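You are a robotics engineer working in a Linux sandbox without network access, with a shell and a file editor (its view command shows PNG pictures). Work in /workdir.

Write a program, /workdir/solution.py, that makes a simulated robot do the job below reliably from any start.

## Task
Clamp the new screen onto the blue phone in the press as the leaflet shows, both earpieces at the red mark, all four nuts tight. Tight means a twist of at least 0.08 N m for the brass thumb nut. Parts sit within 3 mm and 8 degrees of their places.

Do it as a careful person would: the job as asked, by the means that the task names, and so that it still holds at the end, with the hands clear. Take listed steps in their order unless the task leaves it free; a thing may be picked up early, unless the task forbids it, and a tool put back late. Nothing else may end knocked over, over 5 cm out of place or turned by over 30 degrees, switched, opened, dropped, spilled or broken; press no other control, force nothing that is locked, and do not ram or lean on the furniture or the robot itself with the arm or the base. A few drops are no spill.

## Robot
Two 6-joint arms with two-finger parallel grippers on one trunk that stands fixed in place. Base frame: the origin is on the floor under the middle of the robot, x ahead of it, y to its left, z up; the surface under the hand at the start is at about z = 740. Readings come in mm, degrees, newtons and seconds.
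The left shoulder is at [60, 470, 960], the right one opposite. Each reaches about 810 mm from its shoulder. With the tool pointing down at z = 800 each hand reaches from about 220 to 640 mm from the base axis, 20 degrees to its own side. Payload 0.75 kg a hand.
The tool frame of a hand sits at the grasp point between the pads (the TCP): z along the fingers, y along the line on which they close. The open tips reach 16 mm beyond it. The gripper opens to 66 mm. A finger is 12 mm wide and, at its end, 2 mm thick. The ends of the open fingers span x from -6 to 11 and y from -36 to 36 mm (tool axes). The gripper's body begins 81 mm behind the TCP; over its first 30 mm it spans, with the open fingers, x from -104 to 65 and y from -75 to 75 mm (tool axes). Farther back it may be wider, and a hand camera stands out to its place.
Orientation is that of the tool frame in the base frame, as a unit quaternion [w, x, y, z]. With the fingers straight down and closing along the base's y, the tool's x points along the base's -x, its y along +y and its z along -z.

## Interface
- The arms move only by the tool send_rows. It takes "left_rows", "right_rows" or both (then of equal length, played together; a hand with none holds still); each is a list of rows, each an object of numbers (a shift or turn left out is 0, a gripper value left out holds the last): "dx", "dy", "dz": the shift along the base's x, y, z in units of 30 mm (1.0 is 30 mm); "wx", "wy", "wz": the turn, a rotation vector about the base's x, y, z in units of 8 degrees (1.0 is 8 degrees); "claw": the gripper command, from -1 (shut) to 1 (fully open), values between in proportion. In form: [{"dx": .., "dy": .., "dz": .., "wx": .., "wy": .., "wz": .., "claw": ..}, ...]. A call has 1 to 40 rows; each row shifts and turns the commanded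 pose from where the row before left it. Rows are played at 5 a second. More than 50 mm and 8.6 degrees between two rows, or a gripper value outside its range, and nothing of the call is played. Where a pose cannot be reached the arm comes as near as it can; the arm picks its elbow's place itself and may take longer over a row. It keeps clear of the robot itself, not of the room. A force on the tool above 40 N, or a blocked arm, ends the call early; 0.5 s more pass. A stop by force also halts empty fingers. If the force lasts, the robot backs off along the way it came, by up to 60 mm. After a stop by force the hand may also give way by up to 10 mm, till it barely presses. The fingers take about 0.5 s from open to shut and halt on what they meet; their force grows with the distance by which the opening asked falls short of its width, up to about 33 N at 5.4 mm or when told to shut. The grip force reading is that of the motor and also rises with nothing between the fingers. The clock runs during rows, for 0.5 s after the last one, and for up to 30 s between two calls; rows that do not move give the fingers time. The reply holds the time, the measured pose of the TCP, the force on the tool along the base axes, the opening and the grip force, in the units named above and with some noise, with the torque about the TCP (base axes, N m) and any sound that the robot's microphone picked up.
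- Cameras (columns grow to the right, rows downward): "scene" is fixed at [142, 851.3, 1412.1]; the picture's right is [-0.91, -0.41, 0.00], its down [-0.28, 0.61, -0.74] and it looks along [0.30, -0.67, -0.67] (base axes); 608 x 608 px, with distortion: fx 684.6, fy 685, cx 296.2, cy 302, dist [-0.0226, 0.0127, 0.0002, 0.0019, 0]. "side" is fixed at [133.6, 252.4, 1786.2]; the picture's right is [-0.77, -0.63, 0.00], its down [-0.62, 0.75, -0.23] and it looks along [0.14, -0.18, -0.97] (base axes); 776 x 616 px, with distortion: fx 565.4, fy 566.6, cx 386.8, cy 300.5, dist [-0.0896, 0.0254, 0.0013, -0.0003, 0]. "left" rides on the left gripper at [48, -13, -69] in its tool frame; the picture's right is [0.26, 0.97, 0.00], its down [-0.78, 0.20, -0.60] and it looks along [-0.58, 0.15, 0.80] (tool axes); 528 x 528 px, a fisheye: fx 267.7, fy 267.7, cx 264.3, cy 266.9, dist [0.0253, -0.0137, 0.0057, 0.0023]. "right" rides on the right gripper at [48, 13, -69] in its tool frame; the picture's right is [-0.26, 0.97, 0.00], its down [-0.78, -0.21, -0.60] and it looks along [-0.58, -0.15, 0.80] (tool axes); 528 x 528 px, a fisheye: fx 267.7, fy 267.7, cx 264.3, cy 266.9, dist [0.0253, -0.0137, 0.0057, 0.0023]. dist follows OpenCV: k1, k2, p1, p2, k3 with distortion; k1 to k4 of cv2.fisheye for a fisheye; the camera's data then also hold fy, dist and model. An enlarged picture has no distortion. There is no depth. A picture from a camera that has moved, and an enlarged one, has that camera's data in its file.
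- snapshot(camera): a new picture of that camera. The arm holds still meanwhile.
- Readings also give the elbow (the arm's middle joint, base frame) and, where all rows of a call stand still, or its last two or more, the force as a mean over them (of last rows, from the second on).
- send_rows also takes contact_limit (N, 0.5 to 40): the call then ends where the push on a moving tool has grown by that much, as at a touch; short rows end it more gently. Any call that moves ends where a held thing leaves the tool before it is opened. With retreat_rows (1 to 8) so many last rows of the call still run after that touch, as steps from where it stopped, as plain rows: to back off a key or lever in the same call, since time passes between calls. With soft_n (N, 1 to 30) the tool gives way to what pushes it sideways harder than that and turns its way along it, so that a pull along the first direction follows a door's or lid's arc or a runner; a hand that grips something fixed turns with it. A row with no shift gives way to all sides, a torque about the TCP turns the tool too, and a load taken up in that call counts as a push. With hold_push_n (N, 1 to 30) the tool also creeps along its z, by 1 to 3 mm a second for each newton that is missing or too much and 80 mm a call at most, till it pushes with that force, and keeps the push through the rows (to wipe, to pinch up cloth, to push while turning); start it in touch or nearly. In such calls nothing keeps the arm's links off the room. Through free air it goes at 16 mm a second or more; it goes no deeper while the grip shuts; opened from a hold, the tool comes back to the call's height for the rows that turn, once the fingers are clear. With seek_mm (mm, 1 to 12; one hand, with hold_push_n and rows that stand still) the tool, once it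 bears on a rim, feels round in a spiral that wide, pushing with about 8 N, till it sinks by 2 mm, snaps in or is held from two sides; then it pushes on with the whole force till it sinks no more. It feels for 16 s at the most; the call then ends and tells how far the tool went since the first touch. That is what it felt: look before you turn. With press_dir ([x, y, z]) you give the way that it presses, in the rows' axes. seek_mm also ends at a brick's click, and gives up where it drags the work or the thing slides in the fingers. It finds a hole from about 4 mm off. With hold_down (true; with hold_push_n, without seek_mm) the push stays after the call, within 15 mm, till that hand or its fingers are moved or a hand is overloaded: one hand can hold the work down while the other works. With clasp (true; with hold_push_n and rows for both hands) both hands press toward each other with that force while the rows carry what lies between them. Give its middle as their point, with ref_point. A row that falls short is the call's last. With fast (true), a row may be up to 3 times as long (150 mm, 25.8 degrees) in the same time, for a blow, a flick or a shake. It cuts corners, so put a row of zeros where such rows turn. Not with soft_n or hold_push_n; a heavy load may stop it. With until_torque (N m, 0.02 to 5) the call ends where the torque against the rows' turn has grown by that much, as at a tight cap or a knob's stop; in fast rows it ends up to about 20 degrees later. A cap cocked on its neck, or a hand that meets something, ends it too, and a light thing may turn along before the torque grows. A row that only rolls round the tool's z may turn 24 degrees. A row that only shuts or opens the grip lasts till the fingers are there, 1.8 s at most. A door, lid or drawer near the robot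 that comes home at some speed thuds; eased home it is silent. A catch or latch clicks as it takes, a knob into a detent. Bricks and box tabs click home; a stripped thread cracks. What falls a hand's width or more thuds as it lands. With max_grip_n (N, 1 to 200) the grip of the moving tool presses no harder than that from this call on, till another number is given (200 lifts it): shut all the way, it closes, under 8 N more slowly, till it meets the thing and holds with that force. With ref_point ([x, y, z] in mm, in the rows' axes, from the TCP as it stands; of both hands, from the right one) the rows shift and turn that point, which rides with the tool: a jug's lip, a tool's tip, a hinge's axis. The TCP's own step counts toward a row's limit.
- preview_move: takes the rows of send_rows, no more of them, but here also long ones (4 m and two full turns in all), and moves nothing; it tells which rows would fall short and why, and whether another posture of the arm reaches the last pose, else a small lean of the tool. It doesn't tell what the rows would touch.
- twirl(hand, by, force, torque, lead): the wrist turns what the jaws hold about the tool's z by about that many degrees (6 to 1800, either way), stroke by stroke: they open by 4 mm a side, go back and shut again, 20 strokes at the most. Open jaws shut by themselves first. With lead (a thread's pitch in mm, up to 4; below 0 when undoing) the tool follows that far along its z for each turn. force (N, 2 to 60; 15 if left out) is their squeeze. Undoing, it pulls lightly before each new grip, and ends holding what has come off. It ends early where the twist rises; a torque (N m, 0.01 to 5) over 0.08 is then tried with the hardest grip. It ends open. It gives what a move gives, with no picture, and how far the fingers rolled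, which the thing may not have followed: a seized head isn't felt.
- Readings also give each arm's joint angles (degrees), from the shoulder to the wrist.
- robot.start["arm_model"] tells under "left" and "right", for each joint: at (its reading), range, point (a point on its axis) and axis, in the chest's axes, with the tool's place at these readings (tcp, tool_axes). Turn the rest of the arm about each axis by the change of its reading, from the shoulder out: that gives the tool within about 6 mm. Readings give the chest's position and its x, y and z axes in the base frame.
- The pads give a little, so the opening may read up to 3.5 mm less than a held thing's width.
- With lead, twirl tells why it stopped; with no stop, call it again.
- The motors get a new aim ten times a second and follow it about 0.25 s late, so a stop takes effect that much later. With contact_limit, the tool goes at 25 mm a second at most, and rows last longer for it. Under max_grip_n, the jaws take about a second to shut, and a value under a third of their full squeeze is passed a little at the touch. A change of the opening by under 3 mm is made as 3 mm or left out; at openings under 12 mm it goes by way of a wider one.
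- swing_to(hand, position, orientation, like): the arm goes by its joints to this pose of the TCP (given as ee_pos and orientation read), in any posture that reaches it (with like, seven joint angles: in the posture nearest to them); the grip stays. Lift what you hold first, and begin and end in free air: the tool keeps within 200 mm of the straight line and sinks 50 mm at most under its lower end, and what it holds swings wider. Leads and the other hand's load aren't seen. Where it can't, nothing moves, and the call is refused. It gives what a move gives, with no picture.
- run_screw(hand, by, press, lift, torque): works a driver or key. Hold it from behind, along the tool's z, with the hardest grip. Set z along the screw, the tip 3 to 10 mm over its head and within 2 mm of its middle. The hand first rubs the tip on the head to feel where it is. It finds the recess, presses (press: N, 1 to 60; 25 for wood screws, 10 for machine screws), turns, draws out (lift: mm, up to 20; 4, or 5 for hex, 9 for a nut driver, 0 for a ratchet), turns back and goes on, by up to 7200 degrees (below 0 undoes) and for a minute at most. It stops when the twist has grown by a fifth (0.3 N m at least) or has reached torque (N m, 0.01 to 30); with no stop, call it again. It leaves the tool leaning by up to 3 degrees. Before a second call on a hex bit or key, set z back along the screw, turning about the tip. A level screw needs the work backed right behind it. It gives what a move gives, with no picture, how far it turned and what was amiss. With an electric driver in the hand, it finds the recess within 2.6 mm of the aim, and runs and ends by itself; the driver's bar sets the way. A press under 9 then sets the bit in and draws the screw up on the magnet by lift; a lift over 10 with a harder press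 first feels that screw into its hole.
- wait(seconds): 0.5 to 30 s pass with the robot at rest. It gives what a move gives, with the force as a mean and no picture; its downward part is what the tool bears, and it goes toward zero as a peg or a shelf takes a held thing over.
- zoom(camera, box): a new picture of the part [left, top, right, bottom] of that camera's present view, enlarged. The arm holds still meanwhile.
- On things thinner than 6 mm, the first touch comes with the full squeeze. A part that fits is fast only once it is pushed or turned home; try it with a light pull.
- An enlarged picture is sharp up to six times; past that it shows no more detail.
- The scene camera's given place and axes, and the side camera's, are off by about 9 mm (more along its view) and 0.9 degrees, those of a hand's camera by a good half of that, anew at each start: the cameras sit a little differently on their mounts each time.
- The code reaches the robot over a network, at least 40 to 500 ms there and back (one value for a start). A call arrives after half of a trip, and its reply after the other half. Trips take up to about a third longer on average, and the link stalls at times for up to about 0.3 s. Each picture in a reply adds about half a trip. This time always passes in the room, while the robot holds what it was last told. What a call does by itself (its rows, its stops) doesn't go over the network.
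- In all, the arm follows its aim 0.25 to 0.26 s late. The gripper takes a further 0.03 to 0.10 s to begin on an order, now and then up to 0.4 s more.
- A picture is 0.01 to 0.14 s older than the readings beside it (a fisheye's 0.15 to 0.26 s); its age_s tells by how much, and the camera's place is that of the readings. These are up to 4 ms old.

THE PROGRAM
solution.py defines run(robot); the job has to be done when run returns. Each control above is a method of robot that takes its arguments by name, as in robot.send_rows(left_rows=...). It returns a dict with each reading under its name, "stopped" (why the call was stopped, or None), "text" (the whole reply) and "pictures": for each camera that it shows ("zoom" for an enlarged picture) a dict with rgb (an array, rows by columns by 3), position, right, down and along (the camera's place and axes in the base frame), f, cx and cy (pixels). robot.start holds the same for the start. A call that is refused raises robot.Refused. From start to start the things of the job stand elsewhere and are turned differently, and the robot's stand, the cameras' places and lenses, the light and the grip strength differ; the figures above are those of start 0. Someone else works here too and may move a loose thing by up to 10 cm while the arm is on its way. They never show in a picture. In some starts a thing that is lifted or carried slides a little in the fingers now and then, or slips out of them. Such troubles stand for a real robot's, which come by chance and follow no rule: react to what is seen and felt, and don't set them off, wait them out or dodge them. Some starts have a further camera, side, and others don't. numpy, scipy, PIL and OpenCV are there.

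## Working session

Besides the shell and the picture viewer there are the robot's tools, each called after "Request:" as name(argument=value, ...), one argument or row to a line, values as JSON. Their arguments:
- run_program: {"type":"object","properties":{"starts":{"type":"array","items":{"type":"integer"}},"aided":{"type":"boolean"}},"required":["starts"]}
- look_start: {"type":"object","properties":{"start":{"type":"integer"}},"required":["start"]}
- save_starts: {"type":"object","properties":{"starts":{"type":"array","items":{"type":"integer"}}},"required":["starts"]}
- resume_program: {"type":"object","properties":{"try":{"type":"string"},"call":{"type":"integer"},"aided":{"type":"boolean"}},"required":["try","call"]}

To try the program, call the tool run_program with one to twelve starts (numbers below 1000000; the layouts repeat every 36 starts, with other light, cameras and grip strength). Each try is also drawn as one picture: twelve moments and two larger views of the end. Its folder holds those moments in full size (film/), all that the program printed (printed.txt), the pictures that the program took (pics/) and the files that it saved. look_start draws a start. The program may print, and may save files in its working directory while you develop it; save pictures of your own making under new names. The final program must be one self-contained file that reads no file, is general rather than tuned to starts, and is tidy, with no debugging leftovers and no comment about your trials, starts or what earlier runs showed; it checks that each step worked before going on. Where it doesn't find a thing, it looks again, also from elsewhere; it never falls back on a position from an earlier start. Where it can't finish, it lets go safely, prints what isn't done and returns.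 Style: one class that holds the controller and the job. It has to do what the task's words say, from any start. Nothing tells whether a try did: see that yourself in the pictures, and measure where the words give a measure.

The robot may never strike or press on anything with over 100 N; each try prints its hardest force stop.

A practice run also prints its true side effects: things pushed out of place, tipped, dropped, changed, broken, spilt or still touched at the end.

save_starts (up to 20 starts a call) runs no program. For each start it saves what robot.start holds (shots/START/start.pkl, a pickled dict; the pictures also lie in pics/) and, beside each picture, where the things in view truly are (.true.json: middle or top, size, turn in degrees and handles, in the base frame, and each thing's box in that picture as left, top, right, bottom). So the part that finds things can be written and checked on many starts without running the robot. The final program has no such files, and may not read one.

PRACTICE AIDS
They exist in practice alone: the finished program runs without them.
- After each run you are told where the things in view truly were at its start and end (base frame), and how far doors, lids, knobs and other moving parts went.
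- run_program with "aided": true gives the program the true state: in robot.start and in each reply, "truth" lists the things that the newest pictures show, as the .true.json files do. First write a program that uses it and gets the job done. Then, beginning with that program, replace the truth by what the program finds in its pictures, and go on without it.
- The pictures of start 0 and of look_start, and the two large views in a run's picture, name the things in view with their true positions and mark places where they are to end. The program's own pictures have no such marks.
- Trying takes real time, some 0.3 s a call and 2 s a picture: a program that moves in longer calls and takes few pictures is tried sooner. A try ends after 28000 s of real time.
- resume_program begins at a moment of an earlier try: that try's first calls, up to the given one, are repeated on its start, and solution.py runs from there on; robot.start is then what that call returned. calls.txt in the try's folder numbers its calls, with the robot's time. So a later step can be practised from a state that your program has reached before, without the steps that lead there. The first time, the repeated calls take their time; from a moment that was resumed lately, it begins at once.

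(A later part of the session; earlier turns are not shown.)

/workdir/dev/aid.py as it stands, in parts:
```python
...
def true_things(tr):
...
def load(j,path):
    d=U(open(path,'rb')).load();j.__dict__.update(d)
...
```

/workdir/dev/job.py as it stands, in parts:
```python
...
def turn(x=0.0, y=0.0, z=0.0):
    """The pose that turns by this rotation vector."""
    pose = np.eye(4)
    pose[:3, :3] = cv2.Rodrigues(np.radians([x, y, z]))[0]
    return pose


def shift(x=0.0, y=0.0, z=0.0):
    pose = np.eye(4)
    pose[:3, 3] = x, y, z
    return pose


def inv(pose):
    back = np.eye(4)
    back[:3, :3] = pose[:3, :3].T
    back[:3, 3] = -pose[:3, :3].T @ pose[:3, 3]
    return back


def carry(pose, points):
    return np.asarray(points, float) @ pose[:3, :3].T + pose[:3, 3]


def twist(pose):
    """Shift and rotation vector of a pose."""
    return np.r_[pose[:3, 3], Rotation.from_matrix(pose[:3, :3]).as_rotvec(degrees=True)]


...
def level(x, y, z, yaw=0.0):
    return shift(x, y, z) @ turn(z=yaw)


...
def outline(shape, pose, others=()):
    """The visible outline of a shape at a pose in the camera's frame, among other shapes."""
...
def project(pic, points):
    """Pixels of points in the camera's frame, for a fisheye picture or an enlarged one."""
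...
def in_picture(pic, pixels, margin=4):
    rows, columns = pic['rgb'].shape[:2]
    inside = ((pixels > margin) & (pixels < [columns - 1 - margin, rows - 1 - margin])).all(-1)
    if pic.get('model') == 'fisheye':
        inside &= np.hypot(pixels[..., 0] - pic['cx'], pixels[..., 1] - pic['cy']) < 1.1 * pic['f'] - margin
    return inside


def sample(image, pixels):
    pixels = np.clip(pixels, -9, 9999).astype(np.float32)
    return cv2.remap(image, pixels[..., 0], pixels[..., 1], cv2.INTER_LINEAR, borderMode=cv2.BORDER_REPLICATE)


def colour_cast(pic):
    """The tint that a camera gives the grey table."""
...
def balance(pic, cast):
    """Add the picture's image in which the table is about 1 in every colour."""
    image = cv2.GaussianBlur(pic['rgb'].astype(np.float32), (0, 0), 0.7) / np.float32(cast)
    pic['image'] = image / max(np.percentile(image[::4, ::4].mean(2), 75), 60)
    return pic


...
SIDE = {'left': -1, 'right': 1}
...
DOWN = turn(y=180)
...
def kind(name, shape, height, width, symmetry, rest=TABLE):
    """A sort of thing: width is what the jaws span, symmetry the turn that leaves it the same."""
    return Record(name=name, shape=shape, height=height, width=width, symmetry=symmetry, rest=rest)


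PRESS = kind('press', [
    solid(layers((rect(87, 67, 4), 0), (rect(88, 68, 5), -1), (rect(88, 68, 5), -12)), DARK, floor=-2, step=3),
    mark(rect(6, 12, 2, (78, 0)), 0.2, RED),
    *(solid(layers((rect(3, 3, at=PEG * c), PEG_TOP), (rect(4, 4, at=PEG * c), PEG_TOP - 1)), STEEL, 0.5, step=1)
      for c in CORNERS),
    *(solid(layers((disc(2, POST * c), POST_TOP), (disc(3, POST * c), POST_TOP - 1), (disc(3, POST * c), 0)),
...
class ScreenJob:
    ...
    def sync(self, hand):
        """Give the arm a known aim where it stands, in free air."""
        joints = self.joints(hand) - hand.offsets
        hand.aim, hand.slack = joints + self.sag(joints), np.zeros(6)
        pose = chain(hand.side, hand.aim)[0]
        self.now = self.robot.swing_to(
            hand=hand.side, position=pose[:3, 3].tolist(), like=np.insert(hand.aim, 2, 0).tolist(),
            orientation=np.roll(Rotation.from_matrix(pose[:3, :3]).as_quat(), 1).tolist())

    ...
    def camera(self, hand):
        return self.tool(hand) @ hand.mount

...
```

```bash
cd /workdir && cat src/e_handle.py solution.py dev/aid.py dev/build.py dev/fits.py
```

```text
    # ------------------------------------------------------------------ handling

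    def neighbours(self, thing, pose):
        """The things that may hide a part of one at this pose."""
        return [other for other in [self.press, *self.things] if other is not thing
                and apart(other.pose, pose) < (110 if other.kind in (PRESS, BAR, *FLATS) or thing.kind in (BAR, *FLATS) else 45)]

    def locate(self, hand, thing, error=5.0):
        """Look for a thing near where it is believed to lie; tell whether it is there."""
        points = carry(thing.pose, np.vstack([body.points for body in thing.kind.shape]))
        pic = self.look(hand) if thing.kind in FLATS else self.close_up(hand, points, 10 + 2 * error)
        spans = [span for span in (8, 5, 3, 2, 1.2, 0.8, 0.6) if span <= error]
        seen = self.measure(hand, [pic], thing.kind.shape, thing.pose, [error, error, 1, 0.4, 0.4, error],
                            self.neighbours(thing, thing.pose), spans=spans)
        self.note('locate', hand, thing, [pic], seen)
        if seen.share < 0.5:
            return False
        thing.pose = level(*seen.place[:3, 3], heading(seen.place))
        return True

    def check_hold(self, hand, error=2.0):
        """Measure how the held thing sits in the fingers."""
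        thing, guess = hand.held, self.tool(hand) @ hand.hold
        points = carry(guess, np.vstack([body.points for body in thing.kind.shape]))
        pic = self.look(hand) if thing.kind in (BAR, *FLATS) else self.close_up(hand, points, 20)
        spans = [span for span in (8, 5, 3, 2, 1.2, 0.8, 0.6) if span <= 1.5 * error]
        seen = self.measure(hand, [pic], thing.kind.shape, guess, np.array([1, 1, 1, 1.5, 1.5, 1]) * error, spans=spans)
        self.note('hold', hand, thing, [pic], seen)
        if seen.share < 0.5:
            return False
        hand.hold = hand.mount @ seen.pose
        return True

    def note(self, *args):
        pass

    def pick(self, hand, thing, grip):
        kind = thing.kind
        self.set_jaws(hand, WIDEST)
        self.travel(hand, shift(z=40) @ thing.pose @ grip, still=2)
        if not self.locate(hand, thing):
            raise Trouble(f'the {kind.name} is not where it was')
        self.set_jaws(hand, kind.width + 14)
        goal = thing.pose @ grip
        self.go(hand, shift(z=kind.height + 3) @ goal)
        self.settle(hand, shift(z=kind.height + 3) @ goal @ TIPS, TIPS, across=2, up=4, yaw=1.5, lean=1.5, tries=4)
        self.go(hand, goal, speed=10)
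        self.settle(hand, goal @ TIPS, TIPS, across=1.0, up=1.2, yaw=0.8)
        self.shut_jaws(hand, 12 if kind in FLATS else 30)
        hand.held, hand.hold = thing, inv(self.tool(hand)) @ thing.pose
        print('shut', self.opening(hand), self.now[hand.side + '_finger_force'], twist(inv(grip) @ inv(hand.hold)))
        self.go(hand, shift(z=35) @ goal, speed=10, still=2)
        if not self.check_hold(hand):
            raise Trouble(f'the {kind.name} is not in the fingers')

    def held_at(self, hand):
        return self.tool(hand) @ hand.hold

    def steer(self, hand, *poses, speed=4, still=0):
        """Move the held thing through these poses, also where it touches."""
        self.go(hand, *(pose @ inv(hand.hold) for pose in poses), speed=speed, still=still, touching=True)

    def release(self, hand):
        thing = hand.held
        thing.pose = self.held_at(hand)
        hand.held = None
        self.set_jaws(hand, thing.kind.width + 9)
        self.go(hand, shift(z=50) @ self.tool(hand), speed=15)

    def height(self, hand, slot):
        return self.held_at(hand)[2, 3] - slot[2, 3]

    def wiggle(self, hand, radius, sink=0.0):
        """Let the aim of the held thing circle and sink."""
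        arc = np.linspace(0, 4 * np.pi, 13)
        path = np.c_[radius * np.sin(arc / 4) * np.cos(arc), radius * np.sin(arc / 4) * np.sin(arc), -sink * arc / arc[-1]]
        self.ease(hand, hand.hold, *np.diff(path, axis=0), speed=5)

    def slip_on(self, hand, slot, entry):
        """Lower the held thing over the pegs or posts whose tips stand entry above its slot."""
        for attempt in range(6):
            above = shift(*0.25 * attempt * np.array([np.cos(2.4 * attempt), np.sin(2.4 * attempt)]), entry + 3.5) @ slot
            self.go(hand, shift(z=8) @ above @ inv(hand.hold), above @ inv(hand.hold), speed=6)
            self.settle(hand, above, hand.hold, 0.6, 1.5, 0.5)
            print('   above', twist(inv(slot) @ self.held_at(hand)))
            self.lower(hand, hand.hold, self.height(hand, slot) - entry + 7)
            print('   lower', twist(inv(slot) @ self.held_at(hand)))
            if self.height(hand, slot) > entry - 4:
                self.ease(hand, hand.hold, (*gap(self.held_at(hand), slot)[:2], 0))
                self.wiggle(hand, 3, 2)
                print('   wiggle', twist(inv(slot) @ self.held_at(hand)))
            if self.height(hand, slot) < entry - 4:
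                self.wiggle(hand, 1, self.height(hand, slot) + 2)
                print('   down', twist(inv(slot) @ self.held_at(hand)))
                return
        raise Trouble('it does not go on')

    def lay_in(self, hand, slot):
        """Dip one long edge of the held part between the stops, slide it to them, level it and lower it."""
        side = np.sign((inv(slot) @ np.r_[SHOULDER[hand.side], 1])[1])
        rim = PRESS_TOP + STOP.height - slot[2, 3]
        edge = shift(y=29 * side)

        def dipped(y, depth, roll):
            return slot @ shift(0, side * y, rim - depth) @ turn(x=-side * roll) @ inv(edge)

        def show(tag):
            print('  ', tag, twist(inv(slot) @ self.held_at(hand) @ edge) - [0, 29 * side, rim, 0, 0, 0], self.now[hand.side + '_force'])

        self.go(hand, *(dipped(19, depth, 12) @ inv(hand.hold) for depth in (-35, -6)), speed=8)
        self.settle(hand, dipped(19, -6, 12) @ edge, hand.hold @ edge, 0.8, 2, 0.5)
        show('above')
        self.steer(hand, dipped(19, 4, 12))
        show('dipped')
        self.steer(hand, dipped(31.5, 4, 12), speed=3)
        show('slid')
        self.steer(hand, *(dipped(31.5, 4, roll) for roll in (9, 6, 3, 0)))
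        show('level')
        self.steer(hand, dipped(29, rim + 1, 0), speed=3)
        show('down')

import sys; sys.path.insert(0,'/workdir/dev')
from aid import *
def run(robot):
    j=Dev(robot);load(j,'/workdir/runs/016_start4/dragged.pkl');h=j.hands[0]
    stops=[t for t in j.things if t.kind is STOP]
    stops=stops[2:]+stops[:2]
    for t,c in zip(stops,CORNERS):
        yaw={(1,1):180,(-1,-1):0,(1,-1):90,(-1,1):-90}[c]
        slot=lambda:j.press.pose@level(*PEG*c,0,yaw)
        g,_=simple_grip(j,h,t,[slot()],(3.5,7,9,0) if yaw%180==0 else (7,3.5,9,90))
        j.pick(h,t,g)
        j.travel(h,slot()@shift(z=30)@inv(h.hold),still=2)
        j.check_hold(h);print(j.sight_press(h),xyz(j.press.pose))
        S=slot();j.slip_on(h,S,PEG_TOP)
        j.release(h);t.pose=S;j.set_jaws(h,66)
        j.locate(h,t);print('placed',twist(inv(S)@t.pose))
    save(j,'stops');z=0
    for k,tz in zip(FLATS,(-2,2,-2,-2,1,4)):
        t=[t for t in j.things if t.kind is k][0];h=j.hands[int(t.pose[1,3]<0)]
        if k is SCREEN: j.park(j.hands[0])
        S=j.press.pose@shift(z=z);z+=k.height
        g,_=simple_grip(j,h,t,[S],(0,0,tz,0))
        j.pick(h,t,g)
        j.travel(h,S@shift(z=60-S[2,3]+PRESS_TOP)@inv(h.hold),still=2)
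        j.check_hold(h);print(j.sight_press(h),xyz(j.press.pose),xyz(h.hold))
        j.lay_in(h,S);j.check_hold(h);print('at',twist(inv(S)@j.held_at(h)))
        j.release(h);t.pose=S
        j.locate(h,t);print('placed',twist(inv(S)@t.pose));save(j,'flat%d'%z)
"""Development helpers: truth seeds, state pickles."""
import pickle,time,os
from job import *
import job
np.set_printoptions(precision=2,suppress=True,linewidth=220)
KINDS={'screen press':PRESS,'orange corner stop':STOP,'green rubber pad':GREEN_PAD,'open blue phone':PHONE,'white screen bezel':BEZEL,'new phone screen':SCREEN,'yellow rubber pad':YELLOW_PAD,'pressure plate':PLATE,'red clamp bar':BAR,'brass thumb nut':NUT}
def true_things(tr):
    tr=tr['things'] if isinstance(tr,dict) else tr;out=[]
    for t in tr:
        k=KINDS.get(t['name'])
        if k is None: continue
        x,y,_=t['centre'];z=t['foot_top_z'][0]
        if k is PRESS: P=level(x,y,752,t['yaw']+90)
        elif k is STOP: P=level(x,y,z,t['yaw']+180)@shift(-7,-7)
        elif k in (BAR,NUT): P=level(x,y,z,t['yaw'])
        else: P=level(x,y,752.5 if abs(z-752.5)<1 else z,t['yaw']+90)
        out.append(Record(kind=k,pose=P,seated=False))
    return out
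ALL=[PRESS,STOP,BAR,NUT]+FLATS
class P(pickle.Pickler):
    def persistent_id(s,o):
        for i,k in enumerate(ALL):
            if o is k: return i
class U(pickle.Unpickler):
    def persistent_load(s,i): return ALL[i]
def save(j,name):
    d={k:v for k,v in j.__dict__.items() if k not in('robot',) and not callable(v)}
    P(open(name+'.pkl','wb')).dump(d);print('SAVED',name,'t',j.now['time_s'])
def load(j,path):
    d=U(open(path,'rb')).load();j.__dict__.update(d)
def xyz(P): return np.r_[P[:3,3],twist(P)[3:]]
def drawfit(pic,shape,pose,others=(),k=1.5):
    im=cv2.resize(np.ascontiguousarray(pic['rgb'][:,:,::-1]),None,fx=k,fy=k,interpolation=cv2.INTER_CUBIC)
    rim=outline(shape,pose,others)
    if len(rim.points)<2: return im
    miss,rows,scale,strength,seen=find_edges(pic,rim,pose,0.6)
    for p,m,s,sc in zip(project(pic,carry(pose,rim.points)),miss,strength,scale):
        q=(p+0.5)*k-0.5
        if 0<=q[0]<im.shape[1] and 0<=q[1]<im.shape[0]:
            cv2.circle(im,(int(q[0]*16),int(q[1]*16)),18,(0,255,0) if s>0.3 and abs(m)<max(0.9,0.5*sc) else (255,0,255),-1,cv2.LINE_AA,4)
    return im
class Dev(ScreenJob):
    n=0
    def measure(self,hand,pics,shape,guess,spread,others=(),**o):
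        seen=super().measure(hand,pics,shape,guess,spread,others,**o)
        camera=self.camera(hand);seen.guess=guess
        seen.others=[(finger_shape(self.opening(hand)),inv(hand.mount))]+[(t.kind.shape,inv(camera)@t.pose) for t in others]
        return seen
    def note(self,tag,hand,thing,pics,seen):
        Dev.n+=1;os.makedirs('fits',exist_ok=True)
        im=drawfit(pics[0],thing.kind.shape,seen.pose,seen.others)
        cv2.putText(im,f'{Dev.n} {tag} {thing.kind.name} {seen.share:.2f} t{self.now["time_s"]:.0f}',(5,22),0,0.7,(0,255,255),2)
        cv2.imwrite(f'fits/{Dev.n:03d}.jpg',im,[cv2.IMWRITE_JPEG_QUALITY,88])
        print(f'  [{Dev.n}] t{self.now["time_s"]:.0f} {tag} {thing.kind.name} share {seen.share:.2f} hits {seen.hits:.0f} moved',twist(inv(seen.guess)@seen.place),'sd',np.sqrt(np.diag(np.linalg.inv(seen.info))))
    def snap(self,hand,tag,points=None):
        Dev.n+=1;os.makedirs('fits',exist_ok=True)
        pic=self.look(hand) if points is None else self.close_up(hand,points)
        im=cv2.resize(np.ascontiguousarray(pic['rgb'][:,:,::-1]),None,fx=1.5,fy=1.5,interpolation=cv2.INTER_CUBIC)
        cv2.putText(im,f'{Dev.n} {tag}',(5,22),0,0.7,(0,255,255),2);cv2.imwrite(f'fits/{Dev.n:03d}.jpg',im)
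def simple_grip(j,h,t,slots,base):
    """least lean that reaches both"""
    for lean in (0,8,-8,16,-16,24,-24,32,-32):
        for slot in slots:
            for flip in (0,180):
                x,y,z,yaw=base
                g=grip_at(x,y,z,yaw+flip,lean)
                if t.kind in FLATS: g=level(x,y,z,yaw+flip)@shift(-0.5*lean)@grip_at(0,0,0,0,lean)
                if all(j.reaches(h,shift(z=z)@p@g,8) for z in(0,40) for p in (t.pose,slot)):
                    print('grip',t.kind.name,h.side,lean,flip);return g,slot
    raise Trouble('no grip '+t.kind.name)
import glob
src=''.join(open(f).read() for f in sorted(glob.glob('/workdir/src/[a-z]_*.py')))
open('/workdir/dev/job.py','w').write(src)
import sys,glob,cv2,numpy as np
run=glob.glob(f'/workdir/runs/{sys.argv[1]}*')[0];F=sorted(glob.glob(run+'/fits/*.jpg'))
if len(sys.argv)>2:
    N=[]
    for a in sys.argv[2].split(','):
        N+=list(range(int(a.split('-')[0]),int(a.split('-')[-1])+1))
    F=[f'{run}/fits/{n:03d}.jpg' for n in N]
ims=[cv2.imread(f) for f in F];ims=[i for i in ims if i is not None];n=len(ims);cols=min(n,2) if n<=4 else 3 if n<=6 else 4 if n<=12 else 5;size=min(792,1700//cols)
ims=[cv2.resize(i,(size,size),interpolation=cv2.INTER_AREA) for i in ims]
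while len(ims)%cols: ims.append(np.zeros_like(ims[0]))
cv2.imwrite('/tmp/a.png',np.vstack([np.hstack(ims[i:i+cols]) for i in range(0,len(ims),cols)]))
```

```bash
cd /workdir && python3 dev/build.py && python3 -c "import sys; sys.path.insert(0,'dev'); import aid" && echo ok
```

```text
ok
```

Request:
resume_program(
  try="016_start4",
  call=79,
  aided=true,
)

```text
start 4: the program crashed; ended at 244 s after 3 calls; force stops 0; side effects: none; picture: runs/018_start4/film.png
truly, at the start (base frame, mm): screen press middle [472.0, 53.0, 772.0], turned -99.0 degrees; orange corner stop middle [358.0, 413.0, 752.0], turned -101.0 degrees; orange corner stop middle [288.0, 212.0, 752.0], turned 75.0 degrees; orange corner stop middle [338.0, 215.0, 752.0], turned 177.0 degrees; orange corner stop middle [354.0, 343.0, 752.0], turned 107.0 degrees; green rubber pad middle [509.0, 376.0, 754.0], turned -102.0 degrees; open blue phone middle [491.0, 292.0, 757.0], turned -102.0 degrees; white screen bezel middle [474.0, 208.0, 754.0], turned -102.0 degrees; new phone screen middle [570.0, -97.0, 754.0], turned -87.0 degrees; yellow rubber pad middle [575.0, -182.0, 756.0], turned -87.0 degrees; pressure plate middle [580.0, -268.0, 758.0], turned -87.0 degrees; red clamp bar middle [318.0, -91.0, 745.0], turned 118.0 degrees; red clamp bar middle [336.0, -267.0, 745.0], turned -104.0 degrees; brass thumb nut middle [426.0, -90.0, 747.0], turned -166.0 degrees; brass thumb nut middle [404.0, -176.0, 747.0], turned -125.0 degrees; brass thumb nut middle [442.0, -243.0, 747.0], turned -1.0 degrees
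truly, at the end (base frame, mm): screen press middle [428.0, 55.0, 772.0], turned -77.0 degrees; orange corner stop middle [358.0, 413.0, 752.0], turned -101.0 degrees; orange corner stop middle [288.0, 212.0, 752.0], turned 75.0 degrees; orange corner stop middle [337.0, 310.0, 752.0], turned -179.0 degrees; orange corner stop middle [354.0, 343.0, 752.0], turned 107.0 degrees; green rubber pad middle [509.0, 376.0, 754.0], turned -102.0 degrees; open blue phone middle [491.0, 292.0, 757.0], turned -102.0 degrees; white screen bezel middle [474.0, 208.0, 754.0], turned -102.0 degrees; new phone screen middle [570.0, -97.0, 754.0], turned -87.0 degrees; yellow rubber pad middle [575.0, -182.0, 756.0], turned -87.0 degrees; pressure plate middle [580.0, -268.0, 758.0], turned -87.0 degrees; red clamp bar middle [318.0, -91.0, 745.0], turned 118.0 degrees; red clamp bar middle [336.0, -267.0, 745.0], turned -104.0 degrees; brass thumb nut middle [426.0, -90.0, 747.0], turned -166.0 degrees; brass thumb nut middle [404.0, -176.0, 747.0], turned -125.0 degrees; brass thumb nut middle [442.0, -243.0, 747.0], turned -1.0 degrees
grip corner stop left 16 0
  [1] t244 locate corner stop share 0.00 hits 0 moved [ 0. -0.  0. -0. -0. -0.] sd [5.  5.  1.  0.4 0.4 5. ]
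Traceback (most recent call last):
  File "solution.py", line 11, in run
    j.pick(h,t,g)
    ~~~~~~^^^^^^^
  File "/workdir/dev/job.py", line 732, in pick
    raise Trouble(f'the {kind.name} is not where it was')
job.Trouble: the corner stop is not where it was
```

```bash
cd /workdir && ls shots/0 shots/0/pics && ls runs/005_start10 runs/005_start10/pics | head -50 && ls runs/016_start4/pics | wc -l && python3 - <<'E'
import pickle,cv2,numpy as np
ims=[]
for s in (1,2,3,4,5,6):
    d=pickle.load(open(f'shots/{s}/start.pkl','rb'))
    print(s,d['left_ee_pos'],d['right_ee_pos'],list(d['pictures']))
    ims.append(np.vstack([d['pictures'][c]['rgb'][:,:,::-1] for c in('left','right')]))
im=np.hstack(ims[:4]);cv2.imwrite('/tmp/a.png',cv2.resize(im,None,fx=0.85,fy=0.85,interpolation=cv2.INTER_AREA))
E
```

```text
shots/0:
pics
start.pkl

shots/0/pics:
000_left.json
000_left.png
000_left.true.json
000_right.json
000_right.png
000_right.true.json
000_scene.json
000_scene.png
000_scene.true.json
000_side.json
000_side.png
000_side.true.json
runs/005_start10:
calls.txt
film
film.png
log.pkl
mv.pkl
pics
printed.txt
solution.py
truth.pkl

runs/005_start10/pics:
000_left.json
000_left.png
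000_right.json
000_right.png
000_scene.json
000_scene.png
000_side.json
000_side.png
005_left.json
005_left.png
008_left.json
008_left.png
010_left.json
010_left.png
013_left.json
013_left.png
016_left.json
016_left.png
018_left.json
018_left.png
021_left.json
021_left.png
024_left.json
024_left.png
027_left.json
027_left.png
029_left.json
029_left.png
032_left.json
032_left.png
034_left.json
034_left.png
037_left.json
037_left.png
039_left.json
039_left.png
042_left.json
042_left.png
60
1 [328.2, 131.5, 1041.8] [319.1, -152.5, 1060.9] ['scene', 'right', 'left', 'side']
2 [311.5, 169.5, 1069.4] [264.2, -117.7, 1071.2] ['scene', 'right', 'left', 'side']
3 [359.0, 213.4, 1019.1] [337.6, -99.9, 976.5] ['scene', 'right', 'left', 'side']
4 [326.5, 136.9, 988.6] [318.5, -152.9, 1021.2] ['scene', 'right', 'left', 'side']
5 [280.2, 73.9, 1046.1] [315.7, -159.7, 1045.2] ['scene', 'right', 'left', 'side']
6 [342.7, 86.2, 1040.7] [363.2, -205.6, 1045.3] ['scene', 'right', 'left', 'side']
```

View /tmp/a.png

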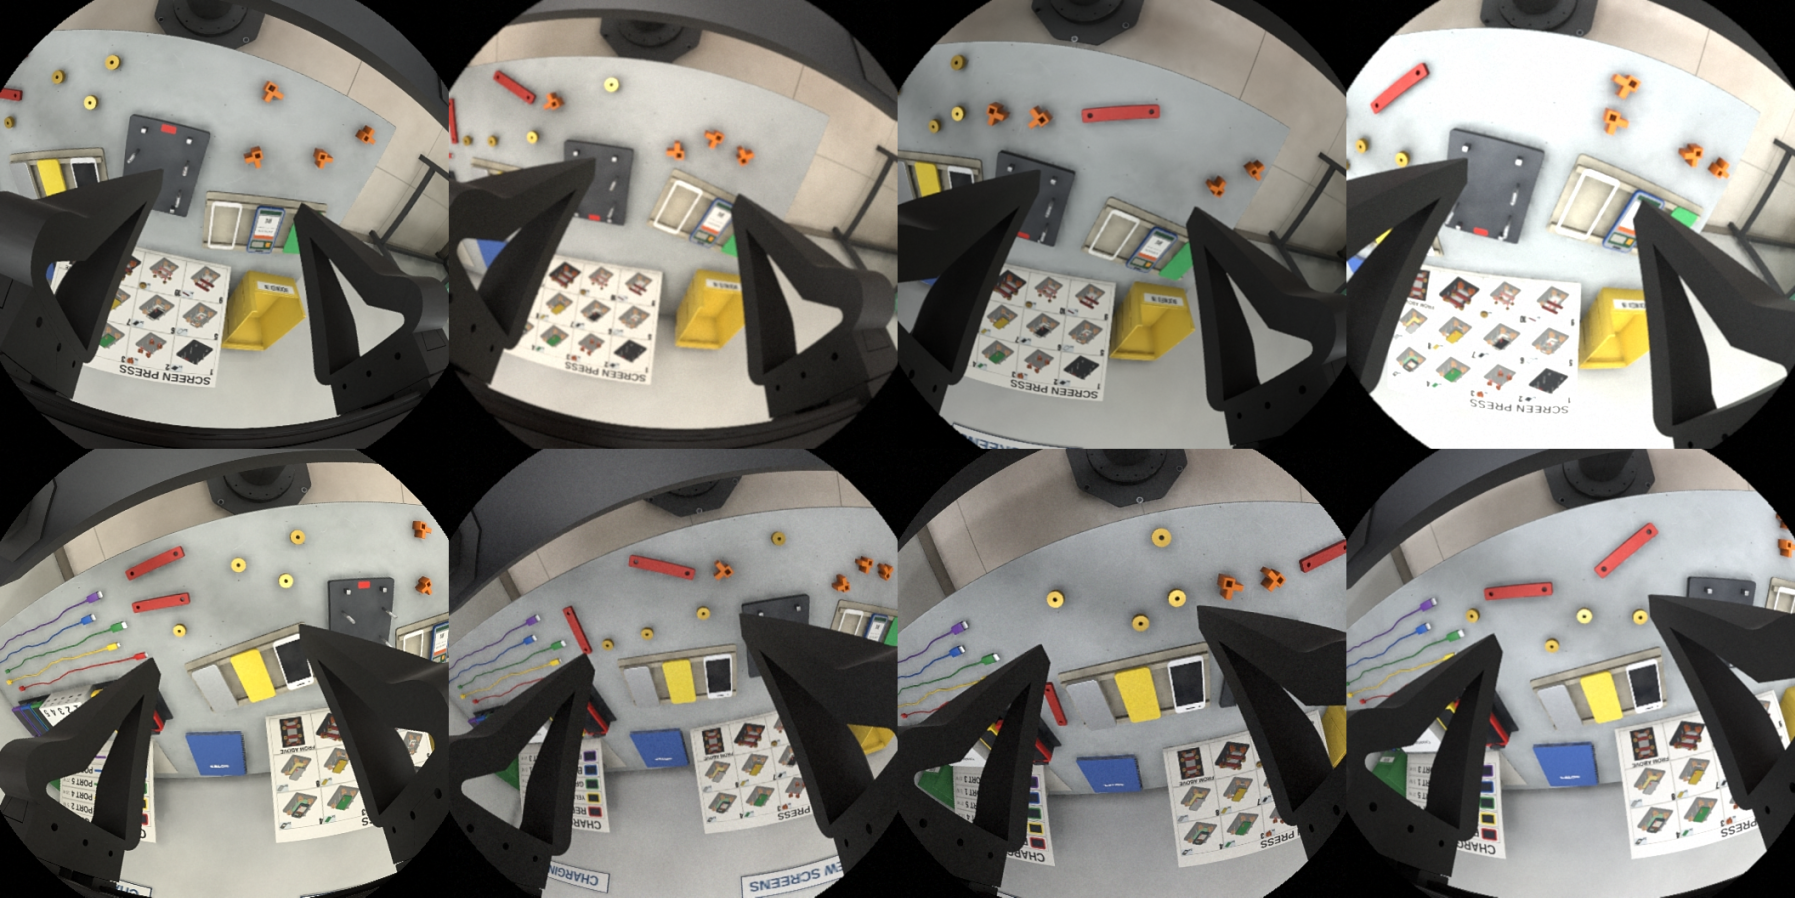

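```bash
cd /workdir && cat > /tmp/t1.py <<'E'
import sys;sys.path.insert(0,'/workdir/dev')
from aid import *
import json
def top_view(pic, camera, z, step, half=330):
    run = np.arange(-half, half, step)
    middle = camera[:2,3]+camera[:2,2]*0
    points = np.stack(np.broadcast_arrays(middle[0] + run[:, None], middle[1] + run, z), -1)
    pixels = project(pic, carry(inv(camera), points))
    return points, sample(pic['image'], pixels) * in_picture(pic, pixels)[..., None]
def search(pic,camera,kind,step,count):
    points,image=top_view(pic,camera,kind.rest+kind.height,step)
    rim=outline(kind.shape,shift(z=5000)@DOWN)
    keep=np.flatnonzero(np.abs(rim.points[:,2]-kind.height)<1.5);keep=keep[::max(1,len(keep)//50)]
    radius=np.linalg.norm(rim.points[keep,:2],axis=1).max();pad=int(radius/step)+2
    cache={}
    def edges(tint,k):
        key=(*tint,k)
        if key not in cache:
            grey=(image@tint).astype(np.float32);g=np.dstack([cv2.Sobel(grey,-1,0,1),cv2.Sobel(grey,-1,1,0)])/4
            fall=-g@np.float32([np.cos(k*np.pi/8),np.sin(k*np.pi/8)])
            s=np.clip((fall-0.02)/0.1,0,1)*(fall>0.88*np.linalg.norm(g,axis=2))
            cache[key]=np.pad(cv2.dilate(np.uint8(100*s),np.ones((3,3))),pad).astype(np.uint16)
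        return cache[key]
    yaws=np.arange(0,max(kind.symmetry,1),np.degrees(1.5*step/radius));n=len(image);S=[]
    for yaw in yaws:
        R=turn(z=yaw);P=np.rint(carry(R,rim.points[keep])/step).astype(int)+pad;O=carry(R,rim.out[keep])
        K=np.rint(np.arctan2(O[:,1],O[:,0])*8/np.pi).astype(int)%16
        S.append(sum(edges(t,k)[i:i+n,j:j+n] for t,k,(i,j,_) in zip(rim.tint[keep],K,P)))
    S=np.array(S);best=cv2.GaussianBlur(S.max(0).astype(np.float32),(0,0),0.8)/100/len(keep);out=[]
    for _ in range(count):
        i,j=np.unravel_index(best.argmax(),best.shape)
        out.append((best[i,j],level(*points[i,j,:2],kind.rest,yaws[S[:,i,j].argmax()])))
        cv2.circle(best,(int(j),int(i)),int(15/step),0,-1)
    return out
for s in range(18):
    d=pickle.load(open(f'shots/{s}/start.pkl','rb'))
    for side in SIDE:
        pic=d['pictures'][side];balance(pic,colour_cast(pic))
        C=np.eye(4);C[:3,:3]=np.c_[pic['right'],pic['down'],pic['along']];C[:3,3]=pic['position']
        T=[t for t in true_things(json.load(open(f'shots/{s}/pics/000_scene.true.json'))) if t.kind is PRESS]
        t=time.time();o=search(pic,C,PRESS,3.5,3)
        print(s,side,'%.2fs'%(time.time()-t),[('%.2f'%v,np.round(twist(inv(T[0].pose)@P)[[0,1,5]]).tolist()) for v,P in o])
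E
python3 /tmp/t1.py
```

```text
0 left 0.10s [('0.97', [-1.0, 7.0, 1.0]), ('0.70', [-2.0, 21.0, -4.0]), ('0.65', [124.0, 277.0, -94.0])]
0 right 0.09s [('0.83', [15.0, -5.0, -1.0]), ('0.68', [0.0, -7.0, -180.0]), ('0.61', [10.0, -18.0, 169.0])]
1 left 0.10s [('0.80', [21.0, 1.0, -2.0]), ('0.64', [25.0, -12.0, 12.0]), ('0.63', [35.0, -2.0, -4.0])]
1 right 0.09s [('0.60', [-9.0, -22.0, 1.0]), ('0.58', [-75.0, 186.0, 103.0]), ('0.50', [-88.0, 245.0, 100.0])]
2 left 0.09s [('0.76', [-9.0, 26.0, 5.0]), ('0.63', [5.0, 310.0, -102.0]), ('0.62', [-23.0, 29.0, 2.0])]
2 right 0.09s [('0.59', [-36.0, 3.0, 2.0]), ('0.49', [37.0, -187.0, -91.0]), ('0.49', [-168.0, -335.0, 2.0])]
3 left 0.08s [('0.74', [-23.0, -2.0, 3.0]), ('0.66', [-17.0, 210.0, 84.0]), ('0.55', [-21.0, 12.0, -6.0])]
3 right 0.09s [('0.67', [-8.0, -197.0, -83.0]), ('0.59', [10.0, -194.0, -86.0]), ('0.56', [20.0, -253.0, -80.0])]
4 left 0.09s [('0.81', [-10.0, -13.0, 7.0]), ('0.66', [-58.0, 178.0, -92.0]), ('0.62', [-9.0, 1.0, 5.0])]
4 right 0.08s [('0.50', [110.0, -174.0, -78.0]), ('0.49', [131.0, -171.0, -78.0]), ('0.45', [127.0, -232.0, -75.0])]
5 left 0.08s [('0.55', [-275.0, 200.0, 89.0]), ('0.50', [-280.0, -35.0, -92.0]), ('0.50', [-281.0, -59.0, 89.0])]
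5 right 0.08s [('0.63', [-12.0, 12.0, 1.0]), ('0.53', [-19.0, 26.0, 6.0]), ('0.52', [-296.0, -279.0, 86.0])]
6 left 0.08s [('0.76', [4.0, 7.0, 0.0]), ('0.57', [18.0, 4.0, 0.0]), ('0.56', [-10.0, 4.0, 179.0])]
6 right 0.08s [('0.52', [-165.0, -474.0, 88.0]), ('0.48', [41.0, -253.0, -95.0]), ('0.46', [59.0, -257.0, -95.0])]
7 left 0.09s [('0.59', [-4.0, 19.0, 3.0]), ('0.53', [24.0, 217.0, -106.0]), ('0.49', [-15.0, 29.0, -172.0])]
7 right 0.09s [('0.70', [88.0, -221.0, 91.0]), ('0.62', [102.0, -224.0, -90.0]), ('0.60', [-15.0, 8.0, 6.0])]
8 left 0.09s [('0.78', [-2.0, -7.0, -0.0]), ('0.65', [-66.0, 250.0, 103.0]), ('0.64', [-16.0, -12.0, 175.0])]
8 right 0.08s [('0.69', [102.0, -205.0, 95.0]), ('0.61', [117.0, -206.0, -86.0]), ('0.56', [110.0, -267.0, -86.0])]
9 left 0.08s [('0.86', [-13.0, 8.0, 2.0]), ('0.66', [-15.0, 22.0, -1.0]), ('0.57', [-10.0, -6.0, 13.0])]
9 right 0.08s [('0.69', [23.0, -264.0, 87.0]), ('0.61', [37.0, -268.0, -97.0]), ('0.52', [51.0, -266.0, -102.0])]
10 left 0.08s [('0.88', [-21.0, -7.0, -4.0]), ('0.65', [-24.0, 7.0, -175.0]), ('0.65', [-35.0, -10.0, -2.0])]
10 right 0.08s [('0.97', [1.0, -17.0, 4.0]), ('0.74', [-3.0, -30.0, 15.0]), ('0.72', [-13.0, -20.0, -172.0])]
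11 left 0.09s [('0.84', [-1.0, -6.0, -0.0]), ('0.64', [-16.0, -3.0, 178.0]), ('0.63', [51.0, 198.0, -86.0])]
11 right 0.08s [('0.61', [88.0, -218.0, -91.0]), ('0.61', [105.0, -220.0, 87.0]), ('0.61', [85.0, -281.0, 87.0])]
12 left 0.09s [('0.87', [10.0, -13.0, -1.0]), ('0.67', [-4.0, -16.0, 178.0]), ('0.61', [53.0, 242.0, 95.0])]
12 right 0.09s [('0.81', [27.0, -26.0, -3.0]), ('0.68', [51.0, -254.0, -80.0]), ('0.63', [61.0, -310.0, -83.0])]
13 left 0.08s [('0.46', [-82.0, -80.0, 161.0]), ('0.46', [-295.0, 109.0, 86.0]), ('0.46', [-293.0, 217.0, 92.0])]
13 right 0.09s [('0.60', [-34.0, 3.0, 7.0]), ('0.60', [-166.0, -458.0, 89.0]), ('0.56', [33.0, -255.0, -103.0])]
14 left 0.09s [('0.48', [-185.0, -157.0, 94.0]), ('0.46', [-182.0, -6.0, -90.0]), ('0.46', [-11.0, 30.0, -172.0])]
14 right 0.08s [('0.47', [12.0, -21.0, 177.0]), ('0.47', [-307.0, -96.0, 80.0]), ('0.45', [-315.0, -130.0, 80.0])]
15 left 0.08s [('0.84', [1.0, 37.0, -0.0]), ('0.66', [-13.0, 35.0, 176.0]), ('0.63', [47.0, 305.0, -85.0])]
15 right 0.09s [('0.68', [82.0, -228.0, 88.0]), ('0.58', [-13.0, -41.0, 3.0]), ('0.58', [103.0, -230.0, 82.0])]
16 left 0.09s [('0.78', [-14.0, 18.0, 3.0]), ('0.64', [10.0, 206.0, -90.0]), ('0.61', [11.0, 283.0, 88.0])]
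16 right 0.08s [('0.70', [-24.0, -228.0, 91.0]), ('0.56', [-7.0, -229.0, -93.0]), ('0.53', [-23.0, -210.0, 85.0])]
17 left 0.09s [('0.58', [-4.0, -16.0, -1.0]), ('0.43', [10.0, -19.0, -4.0]), ('0.43', [-18.0, -20.0, 177.0])]
17 right 0.09s [('0.56', [37.0, -225.0, -98.0]), ('0.55', [51.0, -228.0, 77.0]), ('0.52', [-102.0, -253.0, -170.0])]
```

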